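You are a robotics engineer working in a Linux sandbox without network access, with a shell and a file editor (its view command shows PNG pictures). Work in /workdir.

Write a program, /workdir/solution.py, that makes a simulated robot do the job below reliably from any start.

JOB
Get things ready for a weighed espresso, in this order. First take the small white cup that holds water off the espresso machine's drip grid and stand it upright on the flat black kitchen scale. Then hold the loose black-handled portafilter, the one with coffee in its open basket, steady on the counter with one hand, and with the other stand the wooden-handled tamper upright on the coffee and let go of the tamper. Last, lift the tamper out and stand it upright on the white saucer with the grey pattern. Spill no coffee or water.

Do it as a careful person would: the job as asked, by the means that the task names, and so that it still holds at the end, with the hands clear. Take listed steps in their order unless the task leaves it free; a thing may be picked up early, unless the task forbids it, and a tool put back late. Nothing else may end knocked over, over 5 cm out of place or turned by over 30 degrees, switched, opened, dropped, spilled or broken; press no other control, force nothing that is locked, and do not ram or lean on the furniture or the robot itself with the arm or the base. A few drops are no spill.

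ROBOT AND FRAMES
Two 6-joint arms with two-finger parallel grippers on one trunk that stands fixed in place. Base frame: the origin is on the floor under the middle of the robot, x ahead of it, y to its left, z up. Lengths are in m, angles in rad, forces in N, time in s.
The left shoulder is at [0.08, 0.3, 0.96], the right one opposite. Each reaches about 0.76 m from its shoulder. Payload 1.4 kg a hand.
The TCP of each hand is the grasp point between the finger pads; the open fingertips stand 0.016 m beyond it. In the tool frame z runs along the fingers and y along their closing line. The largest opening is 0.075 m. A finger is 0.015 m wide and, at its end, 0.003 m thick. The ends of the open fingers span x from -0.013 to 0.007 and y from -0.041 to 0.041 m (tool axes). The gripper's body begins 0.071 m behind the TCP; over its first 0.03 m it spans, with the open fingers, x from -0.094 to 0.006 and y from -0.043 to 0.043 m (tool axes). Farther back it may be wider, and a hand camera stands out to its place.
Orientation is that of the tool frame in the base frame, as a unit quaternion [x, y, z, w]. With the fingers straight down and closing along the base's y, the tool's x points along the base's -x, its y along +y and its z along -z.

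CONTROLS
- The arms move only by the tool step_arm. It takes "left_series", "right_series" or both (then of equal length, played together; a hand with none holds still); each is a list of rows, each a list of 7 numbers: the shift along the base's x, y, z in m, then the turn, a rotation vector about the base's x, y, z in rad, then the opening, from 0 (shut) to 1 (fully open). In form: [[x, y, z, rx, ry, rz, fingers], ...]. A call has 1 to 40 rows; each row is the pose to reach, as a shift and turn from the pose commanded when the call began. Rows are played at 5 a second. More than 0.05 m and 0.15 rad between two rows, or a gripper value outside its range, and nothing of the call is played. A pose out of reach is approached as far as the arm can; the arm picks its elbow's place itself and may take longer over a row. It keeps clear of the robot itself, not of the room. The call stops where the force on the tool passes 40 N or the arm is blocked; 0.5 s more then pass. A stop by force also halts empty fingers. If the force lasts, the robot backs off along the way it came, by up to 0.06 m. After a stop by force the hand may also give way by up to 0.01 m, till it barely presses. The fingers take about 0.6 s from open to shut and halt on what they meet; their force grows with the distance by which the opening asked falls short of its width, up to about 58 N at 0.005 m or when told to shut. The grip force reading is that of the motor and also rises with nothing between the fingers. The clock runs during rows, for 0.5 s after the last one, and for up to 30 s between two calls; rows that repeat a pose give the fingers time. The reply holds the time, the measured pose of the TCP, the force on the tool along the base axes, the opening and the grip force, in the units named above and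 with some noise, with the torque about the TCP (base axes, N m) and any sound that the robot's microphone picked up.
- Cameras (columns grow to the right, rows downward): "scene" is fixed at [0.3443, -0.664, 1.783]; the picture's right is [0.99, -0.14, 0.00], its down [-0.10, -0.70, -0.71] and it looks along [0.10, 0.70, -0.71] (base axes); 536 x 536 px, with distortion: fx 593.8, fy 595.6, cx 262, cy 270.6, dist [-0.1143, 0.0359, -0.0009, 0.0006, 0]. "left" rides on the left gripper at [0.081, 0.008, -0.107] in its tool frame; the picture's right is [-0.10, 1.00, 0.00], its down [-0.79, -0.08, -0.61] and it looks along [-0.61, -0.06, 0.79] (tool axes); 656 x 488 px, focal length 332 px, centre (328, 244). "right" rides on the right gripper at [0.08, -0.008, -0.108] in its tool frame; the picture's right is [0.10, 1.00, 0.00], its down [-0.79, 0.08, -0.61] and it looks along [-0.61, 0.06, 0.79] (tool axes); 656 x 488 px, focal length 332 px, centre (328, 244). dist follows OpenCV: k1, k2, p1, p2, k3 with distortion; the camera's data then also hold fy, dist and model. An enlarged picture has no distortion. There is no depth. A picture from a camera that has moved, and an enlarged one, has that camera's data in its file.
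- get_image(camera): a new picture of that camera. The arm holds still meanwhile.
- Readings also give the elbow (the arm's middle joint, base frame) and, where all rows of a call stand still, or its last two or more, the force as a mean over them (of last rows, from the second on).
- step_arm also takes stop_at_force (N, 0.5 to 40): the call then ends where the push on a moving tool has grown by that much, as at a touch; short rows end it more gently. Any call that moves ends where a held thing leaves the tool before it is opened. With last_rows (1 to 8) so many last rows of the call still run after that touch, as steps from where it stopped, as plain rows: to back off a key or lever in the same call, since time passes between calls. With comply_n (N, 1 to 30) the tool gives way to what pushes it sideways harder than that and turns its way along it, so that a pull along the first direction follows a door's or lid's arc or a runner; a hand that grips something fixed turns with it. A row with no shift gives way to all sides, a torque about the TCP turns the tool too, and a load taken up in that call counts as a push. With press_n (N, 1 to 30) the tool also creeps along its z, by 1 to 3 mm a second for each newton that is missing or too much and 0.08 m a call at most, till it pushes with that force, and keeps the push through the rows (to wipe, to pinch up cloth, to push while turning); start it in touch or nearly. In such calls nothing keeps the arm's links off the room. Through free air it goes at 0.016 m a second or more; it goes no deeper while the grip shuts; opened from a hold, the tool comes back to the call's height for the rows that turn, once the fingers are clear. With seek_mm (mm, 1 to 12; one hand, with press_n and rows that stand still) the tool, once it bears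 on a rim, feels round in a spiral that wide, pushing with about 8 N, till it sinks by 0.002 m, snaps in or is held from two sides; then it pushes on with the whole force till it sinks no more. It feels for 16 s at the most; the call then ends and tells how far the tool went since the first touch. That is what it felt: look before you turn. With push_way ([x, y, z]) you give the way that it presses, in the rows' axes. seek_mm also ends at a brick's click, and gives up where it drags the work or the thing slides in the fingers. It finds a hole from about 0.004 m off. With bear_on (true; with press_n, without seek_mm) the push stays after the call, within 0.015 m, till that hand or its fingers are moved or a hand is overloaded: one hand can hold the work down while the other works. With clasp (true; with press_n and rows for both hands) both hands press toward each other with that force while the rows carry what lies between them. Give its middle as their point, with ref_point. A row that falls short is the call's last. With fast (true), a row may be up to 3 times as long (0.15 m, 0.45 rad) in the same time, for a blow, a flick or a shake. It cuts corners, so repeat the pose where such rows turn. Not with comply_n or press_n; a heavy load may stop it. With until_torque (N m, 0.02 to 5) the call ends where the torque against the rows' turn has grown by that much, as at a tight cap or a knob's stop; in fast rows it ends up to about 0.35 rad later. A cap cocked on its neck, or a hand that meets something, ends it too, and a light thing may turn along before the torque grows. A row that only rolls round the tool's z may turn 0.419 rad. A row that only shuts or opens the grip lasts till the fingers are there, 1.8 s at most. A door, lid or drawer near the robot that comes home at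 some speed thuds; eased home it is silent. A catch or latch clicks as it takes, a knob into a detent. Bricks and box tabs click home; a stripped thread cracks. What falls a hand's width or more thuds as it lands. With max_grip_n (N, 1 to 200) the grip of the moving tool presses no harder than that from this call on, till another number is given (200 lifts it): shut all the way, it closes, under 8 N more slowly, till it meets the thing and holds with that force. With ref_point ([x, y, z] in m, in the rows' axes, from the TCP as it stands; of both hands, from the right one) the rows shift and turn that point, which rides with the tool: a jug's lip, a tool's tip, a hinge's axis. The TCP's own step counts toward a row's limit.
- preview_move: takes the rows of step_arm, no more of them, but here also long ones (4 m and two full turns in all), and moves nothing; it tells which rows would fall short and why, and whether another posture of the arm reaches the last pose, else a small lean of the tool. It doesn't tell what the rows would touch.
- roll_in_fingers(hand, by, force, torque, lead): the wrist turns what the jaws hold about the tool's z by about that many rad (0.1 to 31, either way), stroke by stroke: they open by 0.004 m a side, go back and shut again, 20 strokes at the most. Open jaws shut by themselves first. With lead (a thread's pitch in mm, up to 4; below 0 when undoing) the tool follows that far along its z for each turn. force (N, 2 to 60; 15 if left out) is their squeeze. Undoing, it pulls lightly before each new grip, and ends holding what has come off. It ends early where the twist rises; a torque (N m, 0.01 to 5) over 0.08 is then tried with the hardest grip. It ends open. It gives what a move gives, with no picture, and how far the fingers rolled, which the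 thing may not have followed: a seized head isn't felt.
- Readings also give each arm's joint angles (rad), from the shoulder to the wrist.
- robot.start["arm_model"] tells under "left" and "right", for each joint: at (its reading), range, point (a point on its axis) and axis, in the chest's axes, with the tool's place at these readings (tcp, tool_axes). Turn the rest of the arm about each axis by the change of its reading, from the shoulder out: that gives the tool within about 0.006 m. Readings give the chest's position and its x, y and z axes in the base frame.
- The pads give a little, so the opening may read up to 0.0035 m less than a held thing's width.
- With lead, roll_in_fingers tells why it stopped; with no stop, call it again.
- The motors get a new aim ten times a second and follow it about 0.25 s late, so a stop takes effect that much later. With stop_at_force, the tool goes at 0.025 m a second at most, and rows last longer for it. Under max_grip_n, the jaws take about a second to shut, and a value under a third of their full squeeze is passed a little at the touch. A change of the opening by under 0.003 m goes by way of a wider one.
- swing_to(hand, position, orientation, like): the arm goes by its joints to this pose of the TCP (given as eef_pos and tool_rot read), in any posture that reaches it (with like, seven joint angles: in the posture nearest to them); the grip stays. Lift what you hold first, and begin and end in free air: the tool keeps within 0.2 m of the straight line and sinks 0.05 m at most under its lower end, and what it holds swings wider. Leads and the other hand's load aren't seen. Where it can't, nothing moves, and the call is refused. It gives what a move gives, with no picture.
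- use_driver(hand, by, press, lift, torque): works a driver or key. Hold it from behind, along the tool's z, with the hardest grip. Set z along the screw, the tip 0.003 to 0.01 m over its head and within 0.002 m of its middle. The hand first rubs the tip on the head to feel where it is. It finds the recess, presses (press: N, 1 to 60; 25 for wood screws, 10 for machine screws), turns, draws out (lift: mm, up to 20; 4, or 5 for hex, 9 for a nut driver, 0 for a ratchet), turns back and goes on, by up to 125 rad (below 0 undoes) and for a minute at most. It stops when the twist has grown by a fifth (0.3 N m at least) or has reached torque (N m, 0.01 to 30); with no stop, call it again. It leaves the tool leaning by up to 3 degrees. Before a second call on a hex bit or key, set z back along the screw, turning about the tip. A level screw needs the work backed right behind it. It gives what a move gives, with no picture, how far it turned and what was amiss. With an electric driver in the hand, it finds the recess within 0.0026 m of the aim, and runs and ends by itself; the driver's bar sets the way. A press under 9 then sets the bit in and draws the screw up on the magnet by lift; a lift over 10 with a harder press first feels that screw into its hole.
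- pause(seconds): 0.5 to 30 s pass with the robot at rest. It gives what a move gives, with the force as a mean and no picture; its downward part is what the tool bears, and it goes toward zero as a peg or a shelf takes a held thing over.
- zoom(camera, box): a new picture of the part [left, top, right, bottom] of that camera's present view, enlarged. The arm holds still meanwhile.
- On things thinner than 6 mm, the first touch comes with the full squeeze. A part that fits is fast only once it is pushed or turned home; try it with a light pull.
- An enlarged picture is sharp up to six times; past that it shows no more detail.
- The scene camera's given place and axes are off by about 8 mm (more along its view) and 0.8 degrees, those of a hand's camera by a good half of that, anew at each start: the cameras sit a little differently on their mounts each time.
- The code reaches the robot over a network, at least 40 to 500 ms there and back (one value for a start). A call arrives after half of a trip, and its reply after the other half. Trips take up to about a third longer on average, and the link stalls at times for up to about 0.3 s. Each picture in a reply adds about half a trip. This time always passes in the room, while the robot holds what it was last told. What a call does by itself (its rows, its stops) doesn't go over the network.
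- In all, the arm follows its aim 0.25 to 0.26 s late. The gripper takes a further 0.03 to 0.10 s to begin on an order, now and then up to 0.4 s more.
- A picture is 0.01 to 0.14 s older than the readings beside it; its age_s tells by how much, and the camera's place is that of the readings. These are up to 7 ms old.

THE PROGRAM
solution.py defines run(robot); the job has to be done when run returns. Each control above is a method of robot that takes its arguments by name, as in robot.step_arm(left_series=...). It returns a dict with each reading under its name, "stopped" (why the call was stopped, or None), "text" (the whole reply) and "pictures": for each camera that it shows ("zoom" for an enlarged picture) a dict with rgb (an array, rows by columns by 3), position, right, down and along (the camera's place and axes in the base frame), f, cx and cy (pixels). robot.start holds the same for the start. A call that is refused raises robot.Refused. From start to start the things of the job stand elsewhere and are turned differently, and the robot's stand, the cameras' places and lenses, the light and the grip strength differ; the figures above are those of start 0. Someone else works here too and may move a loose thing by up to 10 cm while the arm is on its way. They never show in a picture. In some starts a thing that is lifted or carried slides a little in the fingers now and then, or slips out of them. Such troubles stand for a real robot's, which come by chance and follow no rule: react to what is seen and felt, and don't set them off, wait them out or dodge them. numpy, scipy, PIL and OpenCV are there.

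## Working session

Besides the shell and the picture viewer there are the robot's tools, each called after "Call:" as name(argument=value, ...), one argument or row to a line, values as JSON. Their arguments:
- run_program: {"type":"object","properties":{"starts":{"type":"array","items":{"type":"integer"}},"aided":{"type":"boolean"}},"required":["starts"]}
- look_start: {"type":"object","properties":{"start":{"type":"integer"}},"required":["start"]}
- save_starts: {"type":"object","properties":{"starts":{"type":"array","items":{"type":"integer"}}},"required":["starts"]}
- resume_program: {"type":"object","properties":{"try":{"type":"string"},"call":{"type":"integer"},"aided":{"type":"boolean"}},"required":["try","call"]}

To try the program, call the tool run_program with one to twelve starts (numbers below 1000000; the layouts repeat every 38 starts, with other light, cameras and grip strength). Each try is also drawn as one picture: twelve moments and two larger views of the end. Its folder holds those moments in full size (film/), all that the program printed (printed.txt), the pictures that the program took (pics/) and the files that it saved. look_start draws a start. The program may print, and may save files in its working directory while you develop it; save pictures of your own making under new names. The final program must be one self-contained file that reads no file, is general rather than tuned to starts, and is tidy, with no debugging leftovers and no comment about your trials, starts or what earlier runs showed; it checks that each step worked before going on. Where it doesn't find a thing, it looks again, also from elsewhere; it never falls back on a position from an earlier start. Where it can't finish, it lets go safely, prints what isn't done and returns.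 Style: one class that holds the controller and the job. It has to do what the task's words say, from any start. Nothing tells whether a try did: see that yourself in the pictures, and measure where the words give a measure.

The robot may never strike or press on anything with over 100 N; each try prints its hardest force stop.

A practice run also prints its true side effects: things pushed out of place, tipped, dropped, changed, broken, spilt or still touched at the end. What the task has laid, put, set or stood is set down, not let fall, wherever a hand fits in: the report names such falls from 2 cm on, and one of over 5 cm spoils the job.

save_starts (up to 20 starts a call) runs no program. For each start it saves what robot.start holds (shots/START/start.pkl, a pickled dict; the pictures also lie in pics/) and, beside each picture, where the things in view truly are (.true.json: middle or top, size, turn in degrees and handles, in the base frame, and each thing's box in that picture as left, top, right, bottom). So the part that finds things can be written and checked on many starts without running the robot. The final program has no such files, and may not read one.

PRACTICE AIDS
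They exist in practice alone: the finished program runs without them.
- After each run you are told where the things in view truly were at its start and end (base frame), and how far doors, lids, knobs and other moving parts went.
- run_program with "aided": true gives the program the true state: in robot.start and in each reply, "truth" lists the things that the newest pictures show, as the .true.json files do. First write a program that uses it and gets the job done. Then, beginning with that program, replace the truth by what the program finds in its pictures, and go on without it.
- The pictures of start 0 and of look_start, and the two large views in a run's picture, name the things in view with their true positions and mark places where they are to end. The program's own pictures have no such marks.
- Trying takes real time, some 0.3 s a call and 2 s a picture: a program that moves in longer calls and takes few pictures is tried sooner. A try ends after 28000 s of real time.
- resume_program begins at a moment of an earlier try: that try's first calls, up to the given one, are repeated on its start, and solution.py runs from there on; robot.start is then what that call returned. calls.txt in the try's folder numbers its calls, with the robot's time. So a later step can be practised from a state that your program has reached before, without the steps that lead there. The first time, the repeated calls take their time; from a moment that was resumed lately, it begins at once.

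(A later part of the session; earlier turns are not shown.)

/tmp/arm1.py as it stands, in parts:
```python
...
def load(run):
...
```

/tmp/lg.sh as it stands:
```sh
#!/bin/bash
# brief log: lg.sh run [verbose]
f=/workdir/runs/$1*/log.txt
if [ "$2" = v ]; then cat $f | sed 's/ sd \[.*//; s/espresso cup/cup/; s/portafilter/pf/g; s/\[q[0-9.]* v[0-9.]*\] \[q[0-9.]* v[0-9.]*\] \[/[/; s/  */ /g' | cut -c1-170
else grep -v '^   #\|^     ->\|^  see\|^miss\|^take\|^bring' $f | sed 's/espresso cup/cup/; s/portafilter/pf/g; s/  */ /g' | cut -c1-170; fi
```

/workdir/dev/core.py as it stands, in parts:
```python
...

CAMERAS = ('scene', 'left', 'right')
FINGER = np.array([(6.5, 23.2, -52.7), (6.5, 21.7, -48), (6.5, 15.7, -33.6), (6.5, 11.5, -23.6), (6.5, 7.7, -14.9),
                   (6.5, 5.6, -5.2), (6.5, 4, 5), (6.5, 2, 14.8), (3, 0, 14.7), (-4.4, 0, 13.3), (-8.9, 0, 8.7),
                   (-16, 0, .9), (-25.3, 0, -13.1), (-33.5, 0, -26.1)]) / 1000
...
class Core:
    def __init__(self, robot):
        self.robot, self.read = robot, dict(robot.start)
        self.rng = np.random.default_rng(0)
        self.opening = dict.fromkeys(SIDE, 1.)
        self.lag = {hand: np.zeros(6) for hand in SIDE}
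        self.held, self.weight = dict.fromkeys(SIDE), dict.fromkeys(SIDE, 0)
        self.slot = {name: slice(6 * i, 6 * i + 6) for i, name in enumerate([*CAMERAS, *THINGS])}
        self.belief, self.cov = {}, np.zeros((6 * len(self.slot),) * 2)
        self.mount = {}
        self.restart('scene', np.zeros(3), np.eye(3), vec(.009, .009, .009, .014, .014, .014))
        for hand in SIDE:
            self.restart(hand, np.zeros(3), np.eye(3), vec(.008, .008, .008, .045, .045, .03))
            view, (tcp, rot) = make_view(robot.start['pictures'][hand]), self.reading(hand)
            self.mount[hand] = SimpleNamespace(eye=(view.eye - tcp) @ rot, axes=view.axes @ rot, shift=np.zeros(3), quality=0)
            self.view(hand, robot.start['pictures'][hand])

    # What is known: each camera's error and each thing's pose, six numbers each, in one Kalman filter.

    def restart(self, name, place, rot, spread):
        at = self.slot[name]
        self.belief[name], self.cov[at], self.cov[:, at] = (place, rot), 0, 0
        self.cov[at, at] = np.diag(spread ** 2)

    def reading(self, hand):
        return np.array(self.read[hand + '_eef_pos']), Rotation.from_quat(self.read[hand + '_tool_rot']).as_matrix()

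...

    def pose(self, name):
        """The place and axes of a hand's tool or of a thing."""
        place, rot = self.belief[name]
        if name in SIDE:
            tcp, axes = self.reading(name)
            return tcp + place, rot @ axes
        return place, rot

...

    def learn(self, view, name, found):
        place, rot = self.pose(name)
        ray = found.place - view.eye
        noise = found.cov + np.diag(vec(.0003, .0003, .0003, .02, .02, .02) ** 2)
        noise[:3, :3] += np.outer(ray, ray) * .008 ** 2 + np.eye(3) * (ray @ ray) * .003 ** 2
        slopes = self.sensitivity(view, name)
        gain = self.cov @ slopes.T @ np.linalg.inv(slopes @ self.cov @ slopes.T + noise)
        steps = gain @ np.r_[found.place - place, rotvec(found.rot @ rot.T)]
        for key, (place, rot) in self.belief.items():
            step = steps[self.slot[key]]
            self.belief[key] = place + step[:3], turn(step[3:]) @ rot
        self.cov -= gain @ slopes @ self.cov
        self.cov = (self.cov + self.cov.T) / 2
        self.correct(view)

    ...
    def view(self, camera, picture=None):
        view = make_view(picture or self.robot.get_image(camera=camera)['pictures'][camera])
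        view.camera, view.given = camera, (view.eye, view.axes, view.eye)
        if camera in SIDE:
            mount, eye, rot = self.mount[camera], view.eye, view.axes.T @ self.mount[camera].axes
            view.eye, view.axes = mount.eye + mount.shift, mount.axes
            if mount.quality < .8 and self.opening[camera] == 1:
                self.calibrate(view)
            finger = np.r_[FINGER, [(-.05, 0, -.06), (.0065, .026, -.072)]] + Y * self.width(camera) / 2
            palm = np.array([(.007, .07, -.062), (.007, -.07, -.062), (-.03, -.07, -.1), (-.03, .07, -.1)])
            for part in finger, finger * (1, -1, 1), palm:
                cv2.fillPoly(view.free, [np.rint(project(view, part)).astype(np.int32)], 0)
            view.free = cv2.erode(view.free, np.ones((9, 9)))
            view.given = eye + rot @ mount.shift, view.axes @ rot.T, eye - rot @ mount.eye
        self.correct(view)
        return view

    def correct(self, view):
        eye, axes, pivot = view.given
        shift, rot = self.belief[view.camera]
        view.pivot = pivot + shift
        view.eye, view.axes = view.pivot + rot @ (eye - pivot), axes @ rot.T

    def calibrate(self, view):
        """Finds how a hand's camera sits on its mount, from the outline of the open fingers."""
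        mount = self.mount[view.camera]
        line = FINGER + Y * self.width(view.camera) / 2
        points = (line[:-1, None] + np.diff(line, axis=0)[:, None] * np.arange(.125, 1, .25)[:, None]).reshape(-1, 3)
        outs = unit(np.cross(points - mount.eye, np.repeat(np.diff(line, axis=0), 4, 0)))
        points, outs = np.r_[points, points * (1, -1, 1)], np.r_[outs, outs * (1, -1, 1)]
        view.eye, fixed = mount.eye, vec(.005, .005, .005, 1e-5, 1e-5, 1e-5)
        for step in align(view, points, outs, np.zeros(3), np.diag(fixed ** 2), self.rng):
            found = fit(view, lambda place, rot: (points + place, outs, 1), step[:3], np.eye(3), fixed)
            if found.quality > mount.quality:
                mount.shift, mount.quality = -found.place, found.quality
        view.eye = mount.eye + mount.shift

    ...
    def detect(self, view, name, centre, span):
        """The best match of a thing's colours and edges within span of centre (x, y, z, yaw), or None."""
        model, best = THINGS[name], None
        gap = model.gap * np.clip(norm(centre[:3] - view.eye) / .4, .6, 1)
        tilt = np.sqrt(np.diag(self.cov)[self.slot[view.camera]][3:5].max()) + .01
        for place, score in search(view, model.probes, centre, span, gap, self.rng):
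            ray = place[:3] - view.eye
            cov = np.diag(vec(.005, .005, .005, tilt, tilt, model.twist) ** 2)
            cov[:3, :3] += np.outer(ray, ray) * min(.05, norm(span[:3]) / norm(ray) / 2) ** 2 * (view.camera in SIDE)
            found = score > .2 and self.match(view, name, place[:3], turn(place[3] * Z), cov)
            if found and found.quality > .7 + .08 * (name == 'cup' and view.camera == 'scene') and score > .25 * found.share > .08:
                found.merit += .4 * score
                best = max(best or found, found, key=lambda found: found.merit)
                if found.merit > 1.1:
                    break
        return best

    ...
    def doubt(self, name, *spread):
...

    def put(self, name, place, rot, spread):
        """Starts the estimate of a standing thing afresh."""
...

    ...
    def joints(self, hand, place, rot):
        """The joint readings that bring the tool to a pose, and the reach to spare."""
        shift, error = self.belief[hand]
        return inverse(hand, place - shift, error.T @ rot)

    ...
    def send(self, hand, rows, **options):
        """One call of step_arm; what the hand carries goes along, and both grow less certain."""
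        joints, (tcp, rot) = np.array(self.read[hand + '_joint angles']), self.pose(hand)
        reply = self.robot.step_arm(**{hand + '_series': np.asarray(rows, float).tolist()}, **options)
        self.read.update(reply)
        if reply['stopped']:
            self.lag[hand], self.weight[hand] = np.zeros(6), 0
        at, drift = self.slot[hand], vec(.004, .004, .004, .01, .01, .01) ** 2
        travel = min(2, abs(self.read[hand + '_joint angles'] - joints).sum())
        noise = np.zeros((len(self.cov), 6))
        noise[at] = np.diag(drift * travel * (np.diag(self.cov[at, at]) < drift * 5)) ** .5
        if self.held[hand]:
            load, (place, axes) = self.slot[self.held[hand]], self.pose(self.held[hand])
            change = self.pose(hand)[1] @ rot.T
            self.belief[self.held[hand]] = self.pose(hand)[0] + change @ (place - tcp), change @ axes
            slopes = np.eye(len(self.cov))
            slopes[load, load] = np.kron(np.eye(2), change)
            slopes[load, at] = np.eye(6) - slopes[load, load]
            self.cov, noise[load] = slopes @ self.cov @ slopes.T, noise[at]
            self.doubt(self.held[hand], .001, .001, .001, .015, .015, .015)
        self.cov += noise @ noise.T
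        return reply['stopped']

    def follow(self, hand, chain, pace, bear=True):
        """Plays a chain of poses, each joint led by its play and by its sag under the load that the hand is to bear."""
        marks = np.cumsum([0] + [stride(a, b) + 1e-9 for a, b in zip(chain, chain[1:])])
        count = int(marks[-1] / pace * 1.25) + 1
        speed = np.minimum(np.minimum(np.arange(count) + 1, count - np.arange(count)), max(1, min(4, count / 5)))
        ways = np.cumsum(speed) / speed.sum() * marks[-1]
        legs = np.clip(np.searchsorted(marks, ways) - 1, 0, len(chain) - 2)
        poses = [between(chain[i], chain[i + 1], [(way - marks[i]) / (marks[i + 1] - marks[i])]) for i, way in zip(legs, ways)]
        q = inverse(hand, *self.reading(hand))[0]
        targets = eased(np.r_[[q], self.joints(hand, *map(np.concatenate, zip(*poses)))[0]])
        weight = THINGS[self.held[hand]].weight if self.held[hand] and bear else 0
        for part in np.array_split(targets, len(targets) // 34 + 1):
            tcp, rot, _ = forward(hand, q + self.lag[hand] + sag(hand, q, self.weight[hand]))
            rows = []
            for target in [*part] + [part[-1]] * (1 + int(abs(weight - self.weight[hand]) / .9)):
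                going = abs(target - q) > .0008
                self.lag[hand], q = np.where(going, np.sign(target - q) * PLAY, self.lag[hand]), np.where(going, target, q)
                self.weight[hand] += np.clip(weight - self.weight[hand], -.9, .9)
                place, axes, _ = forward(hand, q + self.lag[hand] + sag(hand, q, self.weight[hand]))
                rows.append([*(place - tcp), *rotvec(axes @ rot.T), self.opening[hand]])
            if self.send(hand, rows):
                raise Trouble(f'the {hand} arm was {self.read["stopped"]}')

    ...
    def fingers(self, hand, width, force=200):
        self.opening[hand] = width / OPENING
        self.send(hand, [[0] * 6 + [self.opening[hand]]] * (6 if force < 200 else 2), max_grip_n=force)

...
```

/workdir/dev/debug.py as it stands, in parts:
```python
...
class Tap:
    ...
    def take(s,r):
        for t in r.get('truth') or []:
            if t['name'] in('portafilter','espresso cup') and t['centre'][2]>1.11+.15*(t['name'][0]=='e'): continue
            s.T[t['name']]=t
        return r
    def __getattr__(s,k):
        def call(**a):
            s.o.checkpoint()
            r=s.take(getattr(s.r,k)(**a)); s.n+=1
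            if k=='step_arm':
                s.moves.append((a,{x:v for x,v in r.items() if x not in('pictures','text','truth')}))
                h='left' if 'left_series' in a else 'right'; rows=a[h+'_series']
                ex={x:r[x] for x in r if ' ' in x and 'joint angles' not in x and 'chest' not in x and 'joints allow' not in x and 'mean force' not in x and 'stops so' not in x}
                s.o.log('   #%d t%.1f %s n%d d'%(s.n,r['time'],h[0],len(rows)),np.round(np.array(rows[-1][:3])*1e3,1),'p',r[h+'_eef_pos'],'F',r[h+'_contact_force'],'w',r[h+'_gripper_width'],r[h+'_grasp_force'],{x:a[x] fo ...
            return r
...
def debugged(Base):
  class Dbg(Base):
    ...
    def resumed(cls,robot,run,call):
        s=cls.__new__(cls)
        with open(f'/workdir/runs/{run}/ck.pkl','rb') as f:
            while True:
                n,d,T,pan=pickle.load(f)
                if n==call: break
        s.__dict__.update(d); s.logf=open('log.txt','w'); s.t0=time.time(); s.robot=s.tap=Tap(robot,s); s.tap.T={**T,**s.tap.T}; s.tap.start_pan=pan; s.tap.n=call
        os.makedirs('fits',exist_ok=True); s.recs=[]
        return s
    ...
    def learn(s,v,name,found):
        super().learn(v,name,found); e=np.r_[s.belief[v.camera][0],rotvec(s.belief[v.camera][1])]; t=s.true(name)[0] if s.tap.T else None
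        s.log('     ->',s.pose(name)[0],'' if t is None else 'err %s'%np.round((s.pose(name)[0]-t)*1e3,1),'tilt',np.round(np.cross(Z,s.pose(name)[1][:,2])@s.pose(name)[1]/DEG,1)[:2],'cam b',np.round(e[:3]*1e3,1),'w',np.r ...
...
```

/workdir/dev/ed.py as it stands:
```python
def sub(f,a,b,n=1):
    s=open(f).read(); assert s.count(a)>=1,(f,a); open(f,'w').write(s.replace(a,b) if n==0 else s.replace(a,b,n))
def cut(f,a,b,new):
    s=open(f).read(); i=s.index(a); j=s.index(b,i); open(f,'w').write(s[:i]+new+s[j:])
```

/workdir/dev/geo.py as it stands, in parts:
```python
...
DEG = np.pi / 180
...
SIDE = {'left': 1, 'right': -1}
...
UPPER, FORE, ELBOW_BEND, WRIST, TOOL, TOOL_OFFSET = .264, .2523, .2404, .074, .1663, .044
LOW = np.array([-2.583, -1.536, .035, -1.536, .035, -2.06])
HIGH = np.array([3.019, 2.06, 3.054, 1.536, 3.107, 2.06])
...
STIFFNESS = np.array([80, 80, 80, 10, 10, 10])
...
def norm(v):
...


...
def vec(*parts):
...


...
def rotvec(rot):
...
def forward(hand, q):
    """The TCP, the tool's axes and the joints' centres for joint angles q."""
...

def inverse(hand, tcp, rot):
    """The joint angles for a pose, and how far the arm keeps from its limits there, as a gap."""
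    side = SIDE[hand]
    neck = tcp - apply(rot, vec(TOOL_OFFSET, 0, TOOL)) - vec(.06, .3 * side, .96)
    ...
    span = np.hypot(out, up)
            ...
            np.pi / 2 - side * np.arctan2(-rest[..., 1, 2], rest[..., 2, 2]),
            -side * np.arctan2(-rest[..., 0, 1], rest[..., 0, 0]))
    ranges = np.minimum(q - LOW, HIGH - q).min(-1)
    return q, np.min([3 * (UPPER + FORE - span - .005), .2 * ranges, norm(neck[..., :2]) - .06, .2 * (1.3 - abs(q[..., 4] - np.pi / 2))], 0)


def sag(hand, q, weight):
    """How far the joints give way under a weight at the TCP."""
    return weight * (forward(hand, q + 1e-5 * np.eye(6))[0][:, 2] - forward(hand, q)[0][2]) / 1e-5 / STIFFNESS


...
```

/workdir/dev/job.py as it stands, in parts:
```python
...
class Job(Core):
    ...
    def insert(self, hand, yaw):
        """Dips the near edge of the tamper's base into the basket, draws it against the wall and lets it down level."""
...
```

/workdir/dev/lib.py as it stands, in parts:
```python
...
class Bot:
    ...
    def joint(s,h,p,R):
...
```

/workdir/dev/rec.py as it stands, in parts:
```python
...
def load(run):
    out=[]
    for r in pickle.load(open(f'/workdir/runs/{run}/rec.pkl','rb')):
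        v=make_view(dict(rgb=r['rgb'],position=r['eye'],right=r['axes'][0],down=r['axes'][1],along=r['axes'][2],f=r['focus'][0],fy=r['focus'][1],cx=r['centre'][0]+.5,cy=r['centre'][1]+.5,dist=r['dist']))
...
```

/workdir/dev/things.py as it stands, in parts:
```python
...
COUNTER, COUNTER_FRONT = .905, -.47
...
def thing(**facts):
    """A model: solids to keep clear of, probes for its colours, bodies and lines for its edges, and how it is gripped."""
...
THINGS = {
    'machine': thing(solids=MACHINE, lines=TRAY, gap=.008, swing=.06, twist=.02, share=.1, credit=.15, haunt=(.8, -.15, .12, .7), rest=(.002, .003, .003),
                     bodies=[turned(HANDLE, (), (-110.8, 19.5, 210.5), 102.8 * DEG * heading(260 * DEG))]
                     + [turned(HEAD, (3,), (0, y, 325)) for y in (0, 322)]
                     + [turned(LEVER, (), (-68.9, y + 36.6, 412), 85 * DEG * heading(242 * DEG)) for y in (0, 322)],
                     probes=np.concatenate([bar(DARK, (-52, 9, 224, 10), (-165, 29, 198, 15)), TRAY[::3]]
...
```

```bash
cd /workdir/dev; mkdir -p ../bak; cp *.py ../bak/; python - <<'E'
from ed import *
sub('geo.py','''def inverse(hand, tcp, rot):
    """The joint angles for a pose, and how far the arm keeps from its limits there, as a gap."""''','''def inverse(hand, tcp, rot, offsets=0):
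    """The joint angles for a pose, less their offsets, and how far the arm keeps from its limits there, as a gap."""''')
sub('geo.py','''            -side * np.arctan2(-rest[..., 0, 1], rest[..., 0, 0]))
    ranges = np.minimum(q - LOW, HIGH - q).min(-1)
    return q, np.min([3 * (UPPER + FORE - span - .005), .2 * ranges,''','''            -side * np.arctan2(-rest[..., 0, 1], rest[..., 0, 0])) - offsets
    ranges = np.minimum(q - LOW, HIGH - q).min(-1)
    stretch = UPPER + FORE - span + .065 * ((q[..., 2] - ELBOW_BEND) ** 2 - bend ** 2)
    return q, np.min([3 * (stretch - .005), .2 * ranges,''')
sub('geo.py','''def sag(hand, q, weight):
    """How far the joints give way under a weight at the TCP."""
    return weight * (forward(hand, q + 1e-5 * np.eye(6))[0][:, 2] - forward(hand, q)[0][2]) / 1e-5 / STIFFNESS
''','''def jacobian(hand, q):
    """How the TCP shifts and the tool turns with each joint."""
    (tcp, rot, _), (tcps, rots, _) = forward(hand, q), forward(hand, q + 1e-5 * np.eye(6))
    return np.c_[tcps - tcp, rotvec(rots @ rot.T)].T / 1e-5


def sag(hand, q, weight):
    """How far the joints give way under a weight at the TCP."""
    return weight * jacobian(hand, q)[2] / STIFFNESS
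''')
cut('core.py',"        self.slot = {name:","            view, (tcp, rot) = make_view",'''        self.slot = {name: slice(6 * i, 6 * i + 6) for i, name in enumerate([*CAMERAS, *THINGS, 'left joints', 'right joints'])}
        self.belief, self.cov = {}, np.zeros((6 * len(self.slot),) * 2)
        self.offsets, self.mount = {hand: np.zeros(6) for hand in SIDE}, {}
        self.restart('scene', np.zeros(3), np.eye(3), vec(.009, .009, .009, .014, .014, .014))
        for hand in SIDE:
            self.restart(hand, np.zeros(3), np.eye(3), vec(.005, .005, .005, .01, .01, .01))
            spread = np.zeros((len(self.cov), 6))
            spread[self.slot[hand + ' joints']] = np.diag(OFFSET_SPREAD)
            spread[self.slot[hand]][:3] = -jacobian(hand, inverse(hand, *self.reading(hand))[0])[:3] * OFFSET_SPREAD
            self.cov += spread @ spread.T
''')
sub('core.py',"CAMERAS = ('scene', 'left', 'right')\n","CAMERAS = ('scene', 'left', 'right')\nOFFSET_SPREAD = np.array([.018, .018, .018, .055, .055, .055])\n")
cut('core.py',"    # What is known:","    def restart","    # What is known, in one Kalman filter: each thing's pose, each camera's error and the offsets of the joints' readings.\n\n")
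cut('core.py',"    def pose(self, name):","    def learn(",'''    def corrected(self, camera, place, rot):
        """Where a hand's tool or the scene camera truly is when it is said to be at a pose."""
        shift, error = self.belief[camera]
        if camera in SIDE:
            places, rots, _ = forward(camera, inverse(camera, place, rot)[0] + np.outer((0, 1), self.offsets[camera]))
            place, rot = place + places[1] - places[0], rots[1]
        return place + shift, error @ rot

    def pose(self, name):
        """The place and axes of a hand's tool or of a thing."""
        return self.corrected(name, *self.reading(name)) if name in SIDE else self.belief[name]

    def attached(self, camera, said, point):
        """How the pose of something at a point depends on the state, if it is fixed to a tool or camera said to be at a pose."""
        slopes, lever = np.zeros((6, len(self.cov))), np.eye(6)
        lever[:3, 3:] = -np.cross(np.eye(3), point - said[0])
        slopes[:, self.slot[camera]] = lever
        if camera in SIDE:
            slopes[:, self.slot[camera + ' joints']] = lever @ jacobian(camera, inverse(camera, *said)[0] + self.offsets[camera])
        return slopes

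    def sensitivity(self, view, name):
        """How the pose at which a view shows a thing depends on the state."""
        return np.eye(len(self.cov))[self.slot[name]] - self.attached(view.camera, view.said, self.pose(name)[0])

''')
sub('core.py','''        self.cov -= gain @ slopes @ self.cov
''','''        self.offsets = {hand: self.offsets[hand] + steps[self.slot[hand + ' joints']] for hand in SIDE}
        self.cov -= gain @ slopes @ self.cov
''')
sub('core.py','''        view.camera, view.given = camera, (view.eye, view.axes, view.eye)
''','''        view.camera, view.said, view.mounting = camera, (view.eye, np.eye(3)), (np.zeros(3), view.axes)
''')
sub('core.py','''            view.given = eye + rot @ mount.shift, view.axes @ rot.T, eye - rot @ mount.eye
''','''            view.said, view.mounting = (eye - rot @ mount.eye, rot), (view.eye, view.axes)
''')
cut('core.py',"        eye, axes, pivot = view.given","    def calibrate",'''        place, rot = self.corrected(view.camera, *view.said)
        view.eye, view.axes = place + rot @ view.mounting[0], view.mounting[1] @ rot.T

''')
sub('core.py','''        tilt = np.sqrt(np.diag(self.cov)[self.slot[view.camera]][3:5].max()) + .01
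''','''        slopes = self.attached(view.camera, view.said, view.eye)[3:5]
        tilt = np.sqrt(np.diag(slopes @ self.cov @ slopes.T).max()) + .01
''')
sub('core.py',"return inverse(hand, place - shift, error.T @ rot)","return inverse(hand, place - shift, error.T @ rot, self.offsets[hand])")
cut('core.py',"        joints, (tcp, rot) = np.array(self.read[hand + '_joint angles'])","    def follow(",'''        joints, said, (tcp, rot) = np.array(self.read[hand + '_joint angles']), self.reading(hand), self.pose(hand)
        reply = self.robot.step_arm(**{hand + '_series': np.asarray(rows, float).tolist()}, **options)
        self.read.update(reply)
        if reply['stopped']:
            self.lag[hand], self.weight[hand] = np.zeros(6), 0
        at, drift = self.slot[hand], vec(.002, .002, .003, .006, .006, .006) ** 2
        travel = min(2, abs(self.read[hand + '_joint angles'] - joints).sum())
        noise = np.zeros((len(self.cov), 6))
        noise[at] = np.diag(drift * travel) ** .5
        if self.held[hand]:
            load, (place, axes) = self.slot[self.held[hand]], self.pose(self.held[hand])
            change = self.pose(hand)[1] @ rot.T
            self.belief[self.held[hand]] = self.pose(hand)[0] + change @ (place - tcp), change @ axes
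            slopes, after = np.eye(len(self.cov)), self.attached(hand, self.reading(hand), self.pose(self.held[hand])[0])
            slopes[load] = np.kron(np.eye(2), change) @ (slopes[load] - self.attached(hand, said, place)) + after
            self.cov, noise[load] = slopes @ self.cov @ slopes.T, after @ noise
            self.doubt(self.held[hand], .001, .001, .001, .015, .015, .015)
        self.cov += noise @ noise.T
        return reply['stopped']

''')
sub('debug.py',"e=np.r_[s.belief[v.camera][0],rotvec(s.belief[v.camera][1])]","c=s.corrected(v.camera,*v.said); e=np.r_[c[0]-v.said[0],rotvec(c[1]@v.said[1].T)]")
E
cat > /tmp/ekf.py <<'E'
"replay of the filter on recorded fits"
import sys,pickle; sys.path.insert(0,sys.argv[1])
from debug import *
import core
np.set_printoptions(precision=0)
def replay(run,verbose=False):
    R=pickle.load(open(f'/workdir/runs/{run}/rec.pkl','rb')); M=pickle.load(open(f'/workdir/runs/{run}/moves.pkl','rb')); cks={}
    with open(f'/workdir/runs/{run}/ck.pkl','rb') as f:
        while True:
            try: n,d,T,pan=pickle.load(f); cks[n]=d
            except EOFError: break
    st=int(run.split('start')[1]); start=pickle.load(open(f'/workdir/shots/{st%38}/start.pkl','rb')); start.update(M[0][1])
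    class Rob:
        def step_arm(s,**a): return s.reply
    rob=Rob(); rob.start=start; b=core.Core.__new__(core.Core); b.view=lambda *a:None; b.log=lambda *a:None; core.Core.__init__(b,rob)
    out=[]; mi=1; prevheld=dict(b.held); scene=None
    for n in sorted(cks):
        d=cks[n]
        if n and d['read']['time']!=b.read['time'] and mi<len(M) and M[mi][1]['time']==d['read']['time']:
            a,rob.reply=M[mi]; mi+=1; h='left' if 'left_series' in a else 'right'; b.held=dict(cks[n-1]['held']); b.send(h,[[0]])
            if 'max_grip_n' in a:
                for nm in 'cup','tamper','portafilter':
                    if nm in b.belief and norm(b.pose(nm)[0]-b.pose(h)[0])<.13: b.doubt(nm,.003,.003,.002,.02,.02,.05)
        seen={}
        for r in R:
            if r['call']==n and r['found'] and r['found'][2]>.66 and r['true'] and r['true'][0] is not None: seen[r['camera'],r['name']]=r
        for (h,name),r in seen.items():
            v=SimpleNamespace(camera=h)
            if h in SIDE:
                m=d['mount'][h]; tcp,rot=b.reading(h); v.said=tcp,rot; v.mounting=m.eye+m.shift,m.axes; v.given=tcp+rot@(m.eye+m.shift),m.axes@rot.T,tcp
            else:
                scene=scene or (r['eye'],r['axes']); v.said=scene[0],np.eye(3); v.mounting=np.zeros(3),scene[1]; v.given=scene[0],scene[1],scene[0]
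            b.correct(v); C=v.axes.T@r['axes']; L=norm(r['found'][0]-r['eye']); ray=C@(r['found'][0]-r['eye'])/L
            big=name in('scale','machine')
            f=SimpleNamespace(place=v.eye+C@(r['found'][0]-r['eye']),rot=C@r['found'][1],cov=np.diag(vec(0,0,0,*[.01 if big else .04]*2,.01 if big else .04 if name=='portafilter' else 1)**2))
            f.cov[:3,:3]=np.eye(3)*(.002*L)**2+np.outer(ray,ray)*(.008*L)**2
            if name=='machine' and h in SIDE: continue
            if name not in b.belief: b.put(name,np.r_[f.place[:2],COUNTER+THINGS[name].height],f.rot,.1)
            else:
                miss=f.place-b.pose(name)[0]; S=b.sensitivity(v,name); S=(S@b.cov@S.T+f.cov)[:3,:3]+np.eye(3)*.002**2; chi=miss@np.linalg.solve(S,miss)
                if norm(miss)>.045: b.doubt(name,.1,.1,0,0,0,1)
                else: out.append((norm(miss),chi,norm(f.place-r['true'][0]),h in SIDE and L<.3))
                if verbose and (norm(miss)>.008 or norm(f.place-r['true'][0])>.008): print(r['k'],h,name,'miss',miss*1e3,'chi %.0f'%chi,'seen-true',(f.place-r['true'][0])*1e3)
            b.learn(v,name,f)
    o=np.array(out); o=o[o[:,3]>0]
    print(run,len(o),'miss: med %.1f p90 %.1f max %.1f; chi p90 %.1f max %.1f; abs err med %.1f p90 %.1f max %.1f'%(*np.percentile(o[:,0],[50,90,100])*1e3,*np.percentile(o[:,1],[90,100]),*np.percentile(o[:,2],[50,90,100])*1e3), {h:np.round(b.offsets[h]/DEG) for h in SIDE} if hasattr(b,'offsets') else '')
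for run in '025_start38','025_start40','018_start10': replay(run,len(sys.argv)>2)
E
echo old; python /tmp/ekf.py /workdir/bak; echo new; python /tmp/ekf.py /workdir/dev v
```

```text
old
025_start38 81 miss: med 3.2 p90 15.2 max 30.6; chi p90 15.5 max 80.7; abs err med 8.5 p90 19.3 max 46.5 
025_start40 58 miss: med 1.7 p90 6.7 max 14.8; chi p90 1.4 max 28.5; abs err med 4.4 p90 11.1 max 17.5 
018_start10 48 miss: med 2.3 p90 8.0 max 27.4; chi p90 4.3 max 67.2; abs err med 6.4 p90 13.0 max 29.5 
new
8 left scale miss [19. 14. 23.] chi 2 seen-true [23. 10. 23.]
14 right portafilter miss [  7. -13. -14.] chi 0 seen-true [  8. -15. -14.]
16 right cup miss [ 2. -8.  4.] chi 1 seen-true [ -4. -11.   4.]
25 left cup miss [ 2. -3. -1.] chi 0 seen-true [-3. -8. -1.]
40 left cup miss [-2.  1.  1.] chi 0 seen-true [-6. -7.  1.]
44 left cup miss [ 2. -3. -0.] chi 2 seen-true [ -3. -11.   0.]
46 left cup miss [11. -3.  5.] chi 13 seen-true [  7. -11.   5.]
52 scene cup miss [-3. -2.  9.] chi 1 seen-true [ -5. -10.  10.]
57 left portafilter miss [-9. -2.  4.] chi 1 seen-true [-10.  -5.   3.]
58 left cup miss [-10.   6.  -0.] chi 4 seen-true [-12.  -0.   1.]
66 left cup miss [-4. -1. -4.] chi 1 seen-true [-6. -7. -3.]
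84 left cup miss [ 6. -5. -1.] chi 3 seen-true [ 5. -7.  2.]
85 left cup miss [-7. -2. -2.] chi 2 seen-true [-7. -4.  1.]
97 left cup miss [ 0. -0.  0.] chi 0 seen-true [-3. -3.  7.]
105 right portafilter miss [-7.  9.  4.] chi 2 seen-true [-9.  6.  3.]
111 right portafilter miss [ 18.  -2. -13.] chi 85 seen-true [  9. -12.   0.]
112 right portafilter miss [-7. -2. 13.] chi 40 seen-true [-13. -15.  26.]
114 right portafilter miss [-4.  7. -2.] chi 8 seen-true [-4.  0. -2.]
115 right portafilter miss [-17.  -3.   4.] chi 17 seen-true [-2. -2. -1.]
155 left portafilter miss [-7.  3.  2.] chi 4 seen-true [-7.  3. 39.]
158 left portafilter miss [ 6. -3. -5.] chi 11 seen-true [-3. -2.  0.]
025_start38 81 miss: med 1.9 p90 8.1 max 22.1; chi p90 2.8 max 84.9; abs err med 3.7 p90 9.0 max 40.2 {'left': array([ 0.,  1., -1.,  5., -0., -5.]), 'right': array([-1.,  1.,  1., -0., -4., -0.])}
10 left scale miss [  5. -14. -14.] chi 2 seen-true [ -4. -18. -14.]
15 right saucer miss [17.  0. 16.] chi 1 seen-true [18. -4. 16.]
23 left cup miss [-3. 13.  3.] chi 2 seen-true [-4.  8.  3.]
42 left cup miss [-1. -3.  3.] chi 0 seen-true [-8. -4.  2.]
43 scene cup miss [ 3. -1. 12.] chi 1 seen-true [-5. -2. 12.]
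45 left cup miss [ 2. -0.  2.] chi 0 seen-true [-5. -4.  6.]
48 left cup miss [-0.  0.  0.] chi 0 seen-true [-6. -3.  5.]
49 left cup miss [-0.  1.  1.] chi 0 seen-true [-6. -3.  5.]
50 left cup miss [ 1.  0. -0.] chi 0 seen-true [-6. -2.  6.]
54 left cup miss [-0.  0.  0.] chi 0 seen-true [-6. -6.  1.]
56 left cup miss [-1. -0.  1.] chi 0 seen-true [-7. -6.  1.]
58 left cup miss [-5.  1.  1.] chi 1 seen-true [-9. -5. -1.]
61 scene scale miss [-2. -1. -5.] chi 1 seen-true [-3. -6. -5.]
66 left scale miss [-0. -2. -5.] chi 1 seen-true [-2. -7. -5.]
71 right saucer miss [-1. -4.  3.] chi 1 seen-true [  1. -10.   3.]
72 right portafilter miss [10.  3. -3.] chi 2 seen-true [ 8. -1. -3.]
82 scene scale miss [-2. -2. -5.] chi 1 seen-true [-4. -6. -5.]
85 scene tamper miss [  3. -71.   3.] chi 381 seen-true [-1. -1.  3.]
87 scene cup miss [2. 3. 9.] chi 2 seen-true [-3. -1.  8.]
94 right portafilter miss [ 5.  7. -5.] chi 2 seen-true [ 3.  3. -6.]
025_start40 58 miss: med 1.6 p90 4.3 max 13.3; chi p90 1.1 max 1.8; abs err med 5.0 p90 8.6 max 10.8 {'left': array([ 1.,  0.,  0., -1.,  3., -2.]), 'right': array([-0.,  1.,  0.,  3., -1., -1.])}
8 left tamper miss [-28.  18. -23.] chi 3 seen-true [-17.  13. -23.]
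13 right saucer miss [-2.  8.  8.] chi 0 seen-true [4. 7. 8.]
14 right portafilter miss [ 6. -6.  3.] chi 1 seen-true [ 9. -3.  2.]
17 left cup miss [ 8. -8. -0.] chi 1 seen-true [-1. -2. -0.]
28 left cup miss [ 0.  0. -0.] chi 0 seen-true [-3.  8. -3.]
29 left cup miss [-4.  2. -1.] chi 1 seen-true [-6.  6. -5.]
38 left cup miss [-1.  1. -0.] chi 0 seen-true [-6.  4. -3.]
39 left cup miss [-0. -1. -0.] chi 0 seen-true [-6.  6. -2.]
53 scene portafilter miss [-0. -8. -7.] chi 1 seen-true [ 3. -7. -8.]
54 scene cup miss [ 6.  8. 10.] chi 4 seen-true [ 2. 10. 10.]
65 scene tamper miss [98.  2.  5.] chi 726 seen-true [3. 8. 5.]
66 right portafilter miss [-2.  2. -9.] chi 2 seen-true [  1.   3. -10.]
77 left tamper miss [-0.  0.  0.] chi 0 seen-true [ 3. -1. 11.]
78 scene portafilter miss [ -0. -14. -11.] chi 4 seen-true [  2. -13. -12.]
90 scene tamper miss [ -1. -16. -12.] chi 3 seen-true [  1. -12.  -8.]
92 scene cup miss [1. 4. 6.] chi 1 seen-true [1. 6. 6.]
95 left tamper miss [-4.  5.  3.] chi 1 seen-true [-4.  6.  5.]
101 right portafilter miss [-4. -6.  4.] chi 2 seen-true [-2. -5.  4.]
018_start10 48 miss: med 1.5 p90 5.2 max 11.2; chi p90 1.5 max 2.8; abs err med 4.1 p90 7.6 max 11.2 {'left': array([-1., -0., -0., -4., -3.,  2.]), 'right': array([ 0.,  0., -0.,  1.,  2., -2.])}
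```

```bash
cd /workdir; /tmp/lg.sh 025_start38 v | awk '/^turn/,/^hold 0.020/' | cut -c1-150;  /tmp/lg.sh 025_start38 v | awk '/^back/,/^real/' | cut -c1-150; python mont.py /tmp/a.png 3 .62 runs/025_start38/fits/{109,110,111,112,113,114,152,153,154,155,156,158}_*
```

```text
turn right grip 90 to [0.52 0. 0.9697] -65 shift 0.003 hold 0.014 1
 #101 t280.2 l n14 d [-139.3 64.1 153. ] p [0.3125, 0.2984, 1.1396] F [-1.7, -2.4, -3.3] w 0.075 0.1 
take pf right (np.int64(0),) 0.0045
 #102 t285.4 r n21 d [226.7 250.5 -86. ] p [0.5348, -0.0529, 1.0456] F [-5.6, -1.9, -1.7] w 0.075 0.1 
 see 105 (#103) right pf [q0.80 v0.72] d [0.6 7.6 1.4] r [ 1.7 -0.9 -0.9]
 -> [ 0.5117 -0.0014 0.9695] err [ 1.7 0.6 -3.5] tilt [-0.1 -1.3] cam b [ 0.7 -4.1 -5.5] w [2.3 0.1 1.9]
take pf right (np.int64(0),) 0.0044
 #104 t290.5 r n12 d [ 17.3 25.3 -64.5] p [0.5538, -0.0246, 0.9877] F [-2.7, -1.9, 1.2] w 0.075 0.1 
 see 106 (#105) right pf [q0.83 v0.82] d [ 0.3 1.7 -2.5] r [ 1. -1.1 -0.7]
 -> [ 0.5116 -0.0013 0.9695] err [ 1.6 0.7 -3.5] tilt [-0.1 -1.4] cam b [ 0.7 -5.3 -3.4] w [2. 0.5 2.2]
miss [ 0.466 -0.5425 61.578 ]
 #106 t294.0 r n6 d [ 17.6 17.3 -16.3] p [0.5691, -0.0087, 0.9677] F [-4.9, -2.6, -0.6] w 0.075 0.1 
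 see 107 (#107) right pf [q0.96 v0.79] d [-0.3 0.5 -0. ] r [ 0.3 -0.7 -0.5]
 -> [ 0.5116 -0.0013 0.9695] err [ 1.6 0.7 -3.5] tilt [-0. -1.4] cam b [ 1. -5.6 -3.6] w [1.9 0.7 2.3]
miss [ 1.6213 -1.25 31.7213]
 #108 t297.5 r n6 d [ 13.7 16.1 -23.7] p [0.5843, 0.0071, 0.9466] F [-6.4, -2.6, -0.1] w 0.075 0.1 
 see 108 (#109) right pf [q1.06 v0.63] d [ 0. 0.8 -0.3] r [ 0.8 -0.8 -3.1]
 -> [ 0.5116 -0.0012 0.9695] err [ 1.6 0.8 -3.5] tilt [-0. -1.4] cam b [ 0.9 -6.1 -3.4] w [1.9 0.9 2.5]
miss [ 2.1399 -1.1156 1.698 ]
 #110 t300.6 r n2 d [0. 0. 0.] p [0.5855, 0.0073, 0.9459] F [-6.9, -3.5, -0.2] w 0.0221 58.4 {'max_grip_n': 200} 
** taken cup [0.474, 0.273, 0.95] y-108 t0 pf [0.581, 0.002, 0.938] y93 t2 tamper [0.452, 0.105, 0.948] y127 t0
 #111 t304.0 r n12 d [ 7.2 7.4 56.1] p [0.5834, 0.0057, 0.9566] F [-5.5, -3.2, -5.7] w 0.0221 58.1 
 #112 t305.8 r n4 d [ 4.9 -0.9 23.9] p [0.5901, 0.0068, 0.9729] F [-4.6, -1.0, -7.7] w 0.0221 57.5 
 see 109 (#113) right pf [q1.06 v0.50] d [ 0.2 2.3 -1.9] r [ 0.9 -2.1 0.8]
 -> [0.5158 0. 0.9937] err [ 2.8 -2. -0.3] tilt [ 1. -3.7] cam b [ 0.8 -6.3 -3.4] w [1.8 1.1 2.5]
** lifted cup [0.474, 0.273, 0.95] y-108 t0 pf [0.584, 0.005, 0.963] y92 t4 tamper [0.452, 0.105, 0.948] y127 t0
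 #114 t313.8 r n22 d [-42. -53. -18.6] p [0.5385, -0.0472, 0.9634] F [-1.3, -0.8, -6.2] w 0.0221 57.9 
 see 110 (#115) right pf [q0.59 v0.60] d [ 6.2 -0.4 -10. ] r [-0.4 -0.7 0.9]
 see 111 (#115) right pf [q0.68 v0.60] d [ 17.9 -1.6 -12.3] r [-0.3 0.1 -5. ]
 #116 t317.8 r n6 d [ 7.2 -17.7 0.6] p [0.5468, -0.06, 0.9704] F [-1.9, -2.0, -4.8] w 0.0221 58.1 
 see 112 (#117) right pf [q0.67 v0.58] d [ 3.2 -3.9 3.3] r [ 5. -2.5 -1.2]
 see 113 (#117) right pf [q0.57 v0.57] d [ 12.6 4.3 -18.1] r [-0.1 -2.9 4.3]
 -> [ 0.5211 -0.0008 0.995 ] err [-13.9 -12.8 28. ] tilt [ 3.1 -1. ] cam b [ 0.5 -6.6 -3.6] w [0.2 0.8 3. ]
 #118 t321.9 r n6 d [ -3.2 -0.5 -18.6] p [0.5494, -0.0585, 0.969] F [-6.2, -4.8, -4.2] w 0.0221 58.2 
 #119 t324.1 r n6 d [ -9.2 -2.2 -24.2] p [0.5507, -0.0589, 0.9656] F [-1.2, -2.2, 0.1] w 0.0221 58.2 
 #120 t326.0 r n5 d [ -7.2 -1.5 -13.3] p [0.552, -0.0591, 0.9613] F [-0.3, -2.3, 1.3] w 0.0221 57.7 
 #121 t327.8 r n4 d [-8.6 -1.3 -9.2] p [0.5465, -0.0601, 0.9521] F [0.0, -2.7, 1.3] w 0.0219 58.3 
 see 114 (#122) right pf [q1.08 v0.50] d [-3.1 5.3 -3.2] r [-2.5 -1.6 -3.4]
 -> [0.5206 0.005 0.9733] err [-3.4 -0. 0.3] tilt [ 0.8 -3.2] cam b [ 0.5 -6.7 -3.6] w [0.4 0.8 2.8]
 #123 t332.3 r n10 d [-11.6 -2.3 -37.8] p [0.5464, -0.0588, 0.9501] F [-0.1, -2.0, 9.2] w 0.0221 57.7 
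** down 0.0020 of 0.0086 cup [0.474, 0.273, 0.95] y-108 t0 pf [0.549, -0.06, 0.938] y21 t2 tamper [0.452, 0.105, 0.948] y127 t0
 #124 t334.0 r n2 d [0. 0. 0.] p [0.5517, -0.0556, 0.9477] F [0.8, -0.5, 8.1] w 0.0744 0.1 {'max_grip_n': 200} 
 #125 t336.9 r n10 d [-35. 14.3 52.9] p [0.4992, -0.0501, 0.951] F [3.9, 1.3, -0.8] w 0.0749 0.6 
 #126 t339.6 r n8 d [18.3 11.8 37. ] p [0.5062, -0.037, 0.9808] F [-3.4, -4.1, -3.7] w 0.0749 0.1 
 #127 t341.1 r n3 d [12.2 -6.2 -3.3] p [0.5163, -0.0417, 0.9868] F [-2.6, -1.3, -0.3] w 0.0749 0.1 
 see 115 (#128) right pf [q0.97 v0.82] d [-14.8 -3.8 5.8] r [ 0.7 -0.5 1.9]
 MOVED pf [-0.0148 -0.0038 0.0058 0.0127 -0.0082 0.0333]
 -> [0.5047 0.0024 0.9731] err [-0.3 -3.6 0.1] tilt [ 1.3 -3.4] cam b [ 0.5 -6.6 -6.7] w [0.4 1. 2.9]
** stood cup [0.474, 0.273, 0.95] y-108 t0 pf [0.532, -0.059, 0.938] y23 t2 tamper [0.452, 0.105, 0.948] y127 t0
hold 0.020 right 85
back 3 (np.float64(0.009372101691812617), 'left', np.int64(44))
take pf left (np.int64(0),) 0.0094
 #201 t521.3 l n12 d [101.4 126.3 -6.9] p [0.5055, -0.0216, 1.0389] F [-7.7, 3.9, -4.6] w 0.0749 0.0 
 see 149 (#202) left pf [q0.92 v0.80] d [ 4.3 6.6 -7. ] r [ 2.7 0.2 -0.2]
 -> [0.5055 0.0098 0.9727] err [ 0.5 3.8 -0.3] tilt [ 0.5 -0.7] cam b [ 7.3 6.8 -18.9] w [ 5.9 1.5 -2.8]
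take pf left (np.int64(0),) 0.0094
 #203 t525.9 l n6 d [ 8.1 -12.5 -28.2] p [0.5143, -0.0296, 1.0107] F [-9.0, 5.2, -3.9] w 0.0749 0.1 
 see 150 (#204) left pf [q0.99 v0.91] d [-1.2 -4.4 -0.8] r [ 0.9 -0.1 -0.3]
 -> [0.5055 0.0095 0.9725] err [ 0.5 3.5 -0.5] tilt [ 0.4 -0.7] cam b [ 8.4 10.3 -18.4] w [ 5.3 1.6 -3. ]
miss [ 0.2887 -3.3063 63.1134]
 #205 t530.7 l n7 d [ 5.2 -19.7 -26.5] p [0.5215, -0.0506, 0.9843] F [0.7, -0.1, 0.2] w 0.0749 0.0 
 see 151 (#206) left pf [q0.93 v0.82] d [-0.3 -3. -0. ] r [ 0.2 -0.2 -0.5]
 -> [0.5055 0.0095 0.9725] err [ 0.5 3.5 -0.5] tilt [ 0.4 -0.8] cam b [ 8.7 13. -18.3] w [ 5.1 1.7 -3.1]
miss [-0.3558 -2.1451 30.2226]
 #207 t534.8 l n6 d [ 6. -17.9 -23.7] p [0.5278, -0.0678, 0.9601] F [-3.7, 1.8, 0.6] w 0.0749 0.0 
 see 152 (#208) left pf [q0.85 v0.67] d [ 0.2 -1.8 0.2] r [-0.4 -0.4 1. ]
 -> [0.5056 0.0095 0.9725] err [ 0.6 3.5 -0.5] tilt [ 0.4 -0.9] cam b [ 8.5 14.6 -18.5] w [ 5. 1.7 -3.2]
miss [-2.3385 -0.8337 0.6676]
 #209 t538.4 l n2 d [0. 0. 0.] p [0.5284, -0.0694, 0.9596] F [-6.8, 4.6, 0.0] w 0.0218 57.8 {'max_grip_n': 200} 
** taken cup [0.474, 0.273, 0.95] y-108 t0 pf [0.534, -0.058, 0.938] y24 t2 tamper [0.445, -0.164, 0.953] y116 t0
 #210 t542.8 l n17 d [ 5.8 -6.6 51.6] p [0.526, -0.0673, 0.9812] F [-6.9, 4.5, -7.2] w 0.0218 57.9 
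 see 153 (#211) left pf [q0.61 v0.69] d [ 5.9 -0.5 4.3] r [ 1.4 2.6 -4.8]
 see 154 (#211) left pf [q0.58 v0.59] d [ 1.2 -1.4 -23.9] r [-6.8 1.2 1.1]
** lifted cup [0.474, 0.273, 0.95] y-108 t0 pf [0.53, -0.056, 0.954] y24 t19 tamper [0.445, -0.164, 0.953] y116 t0
 #212 t553.0 l n24 d [-20.3 66.4 13.5] p [0.505, -0.0043, 0.9856] F [6.3, -4.7, -2.0] w 0.0218 57.9 
 #213 t558.8 l n24 d [ 58.5 0.7 -19.3] p [0.5596, -0.0048, 0.9856] F [-4.9, 2.7, -3.6] w 0.0218 58.1 
 see 155 (#214) left pf [q0.68 v0.52] d [-6.4 2.7 1.1] r [ 2.8 -0.2 0.5]
 see 156 (#214) left pf [q0.63 v0.44] d [-5.5 -4.5 -0.3] r [ 2.5 -0.9 10.1]
 -> [0.4906 0.0187 0.999 ] err [-0.4 1.7 36. ] tilt [ 1.7 -1.2] cam b [ 8.5 14.2 -18.7] w [ 5.2 2. -2.9]
 #215 t564.1 l n8 d [ 6.6 -9.7 -25.2] p [0.5732, -0.0101, 0.9668] F [-0.5, 0.0, -2.0] w 0.0218 57.4 
 #216 t565.9 l n4 d [-14. -3.3 4. ] p [0.5651, -0.0132, 0.9621] F [0.3, 1.3, -4.4] w 0.0218 58.1 
 see 157 (#217) left pf [q0.78 v0.67] d [ 5.1 -3.5 -3.6] r [-2.7 -2.4 -3.5]
 see 158 (#217) left pf [q0.96 v0.70] d [ 6.3 -3.3 -4.4] r [-1. -2.4 -8.1]
 MOVED pf [ 0.0063 -0.0033 -0.0044 -0.0171 -0.0424 -0.1408]
 -> [0.5026 0.0092 0.971 ] err [ 3.6 -2.8 -2. ] tilt [-0.3 -3.6] cam b [ 8.5 14.2 -18.7] w [ 5.2 2. -2.9]
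 #218 t571.7 l n10 d [ -9. 4.6 -39.7] p [0.5643, -0.014, 0.9593] F [5.1, -2.8, 6.4] w 0.0218 57.9 
** down 0.0028 of 0.0080 cup [0.474, 0.273, 0.95] y-108 t0 pf [0.569, 0.001, 0.938] y82 t2 tamper [0.445, -0.164, 0.953] y116 t0
 #219 t573.5 l n2 d [0. 0. 0.] p [0.5553, -0.0155, 0.9469] F [-5.9, 6.1, -2.8] w 0.075 0.1 {'max_grip_n': 200} 
 #220 t576.4 l n10 d [-34. 9.2 42.6] p [0.5232, -0.0093, 0.9766] F [6.5, -3.9, 1.3] w 0.075 0.0 
 #221 t578.2 l n4 d [ 2.4 -4. 16.6] p [0.5238, -0.0104, 0.9926] F [-0.3, -0.5, -2.5] w 0.075 0.1 
 see 159 (#222) left pf [q0.86 v0.94] d [0.9 2.8 3. ] r [-0.4 0.7 7.9]
 -> [0.5023 0.0112 0.9707] err [ 3.3 0.2 -2.3] tilt [-0.9 -3.1] cam b [ 8.2 14.1 -18.7] w [ 5. 2.3 -3.3]
** stood cup [0.474, 0.273, 0.95] y-108 t0 pf [0.569, 0.001, 0.938] y82 t2 tamper [0.445, -0.164, 0.953] y116 t0
 #223 t589.0 l n27 d [-223.5 299.1 157.2] p [0.3011, 0.2864, 1.1537] F [-0.4, -0.4, -3.2] w 0.075 0.1 
real 1417 s, calls 223
```

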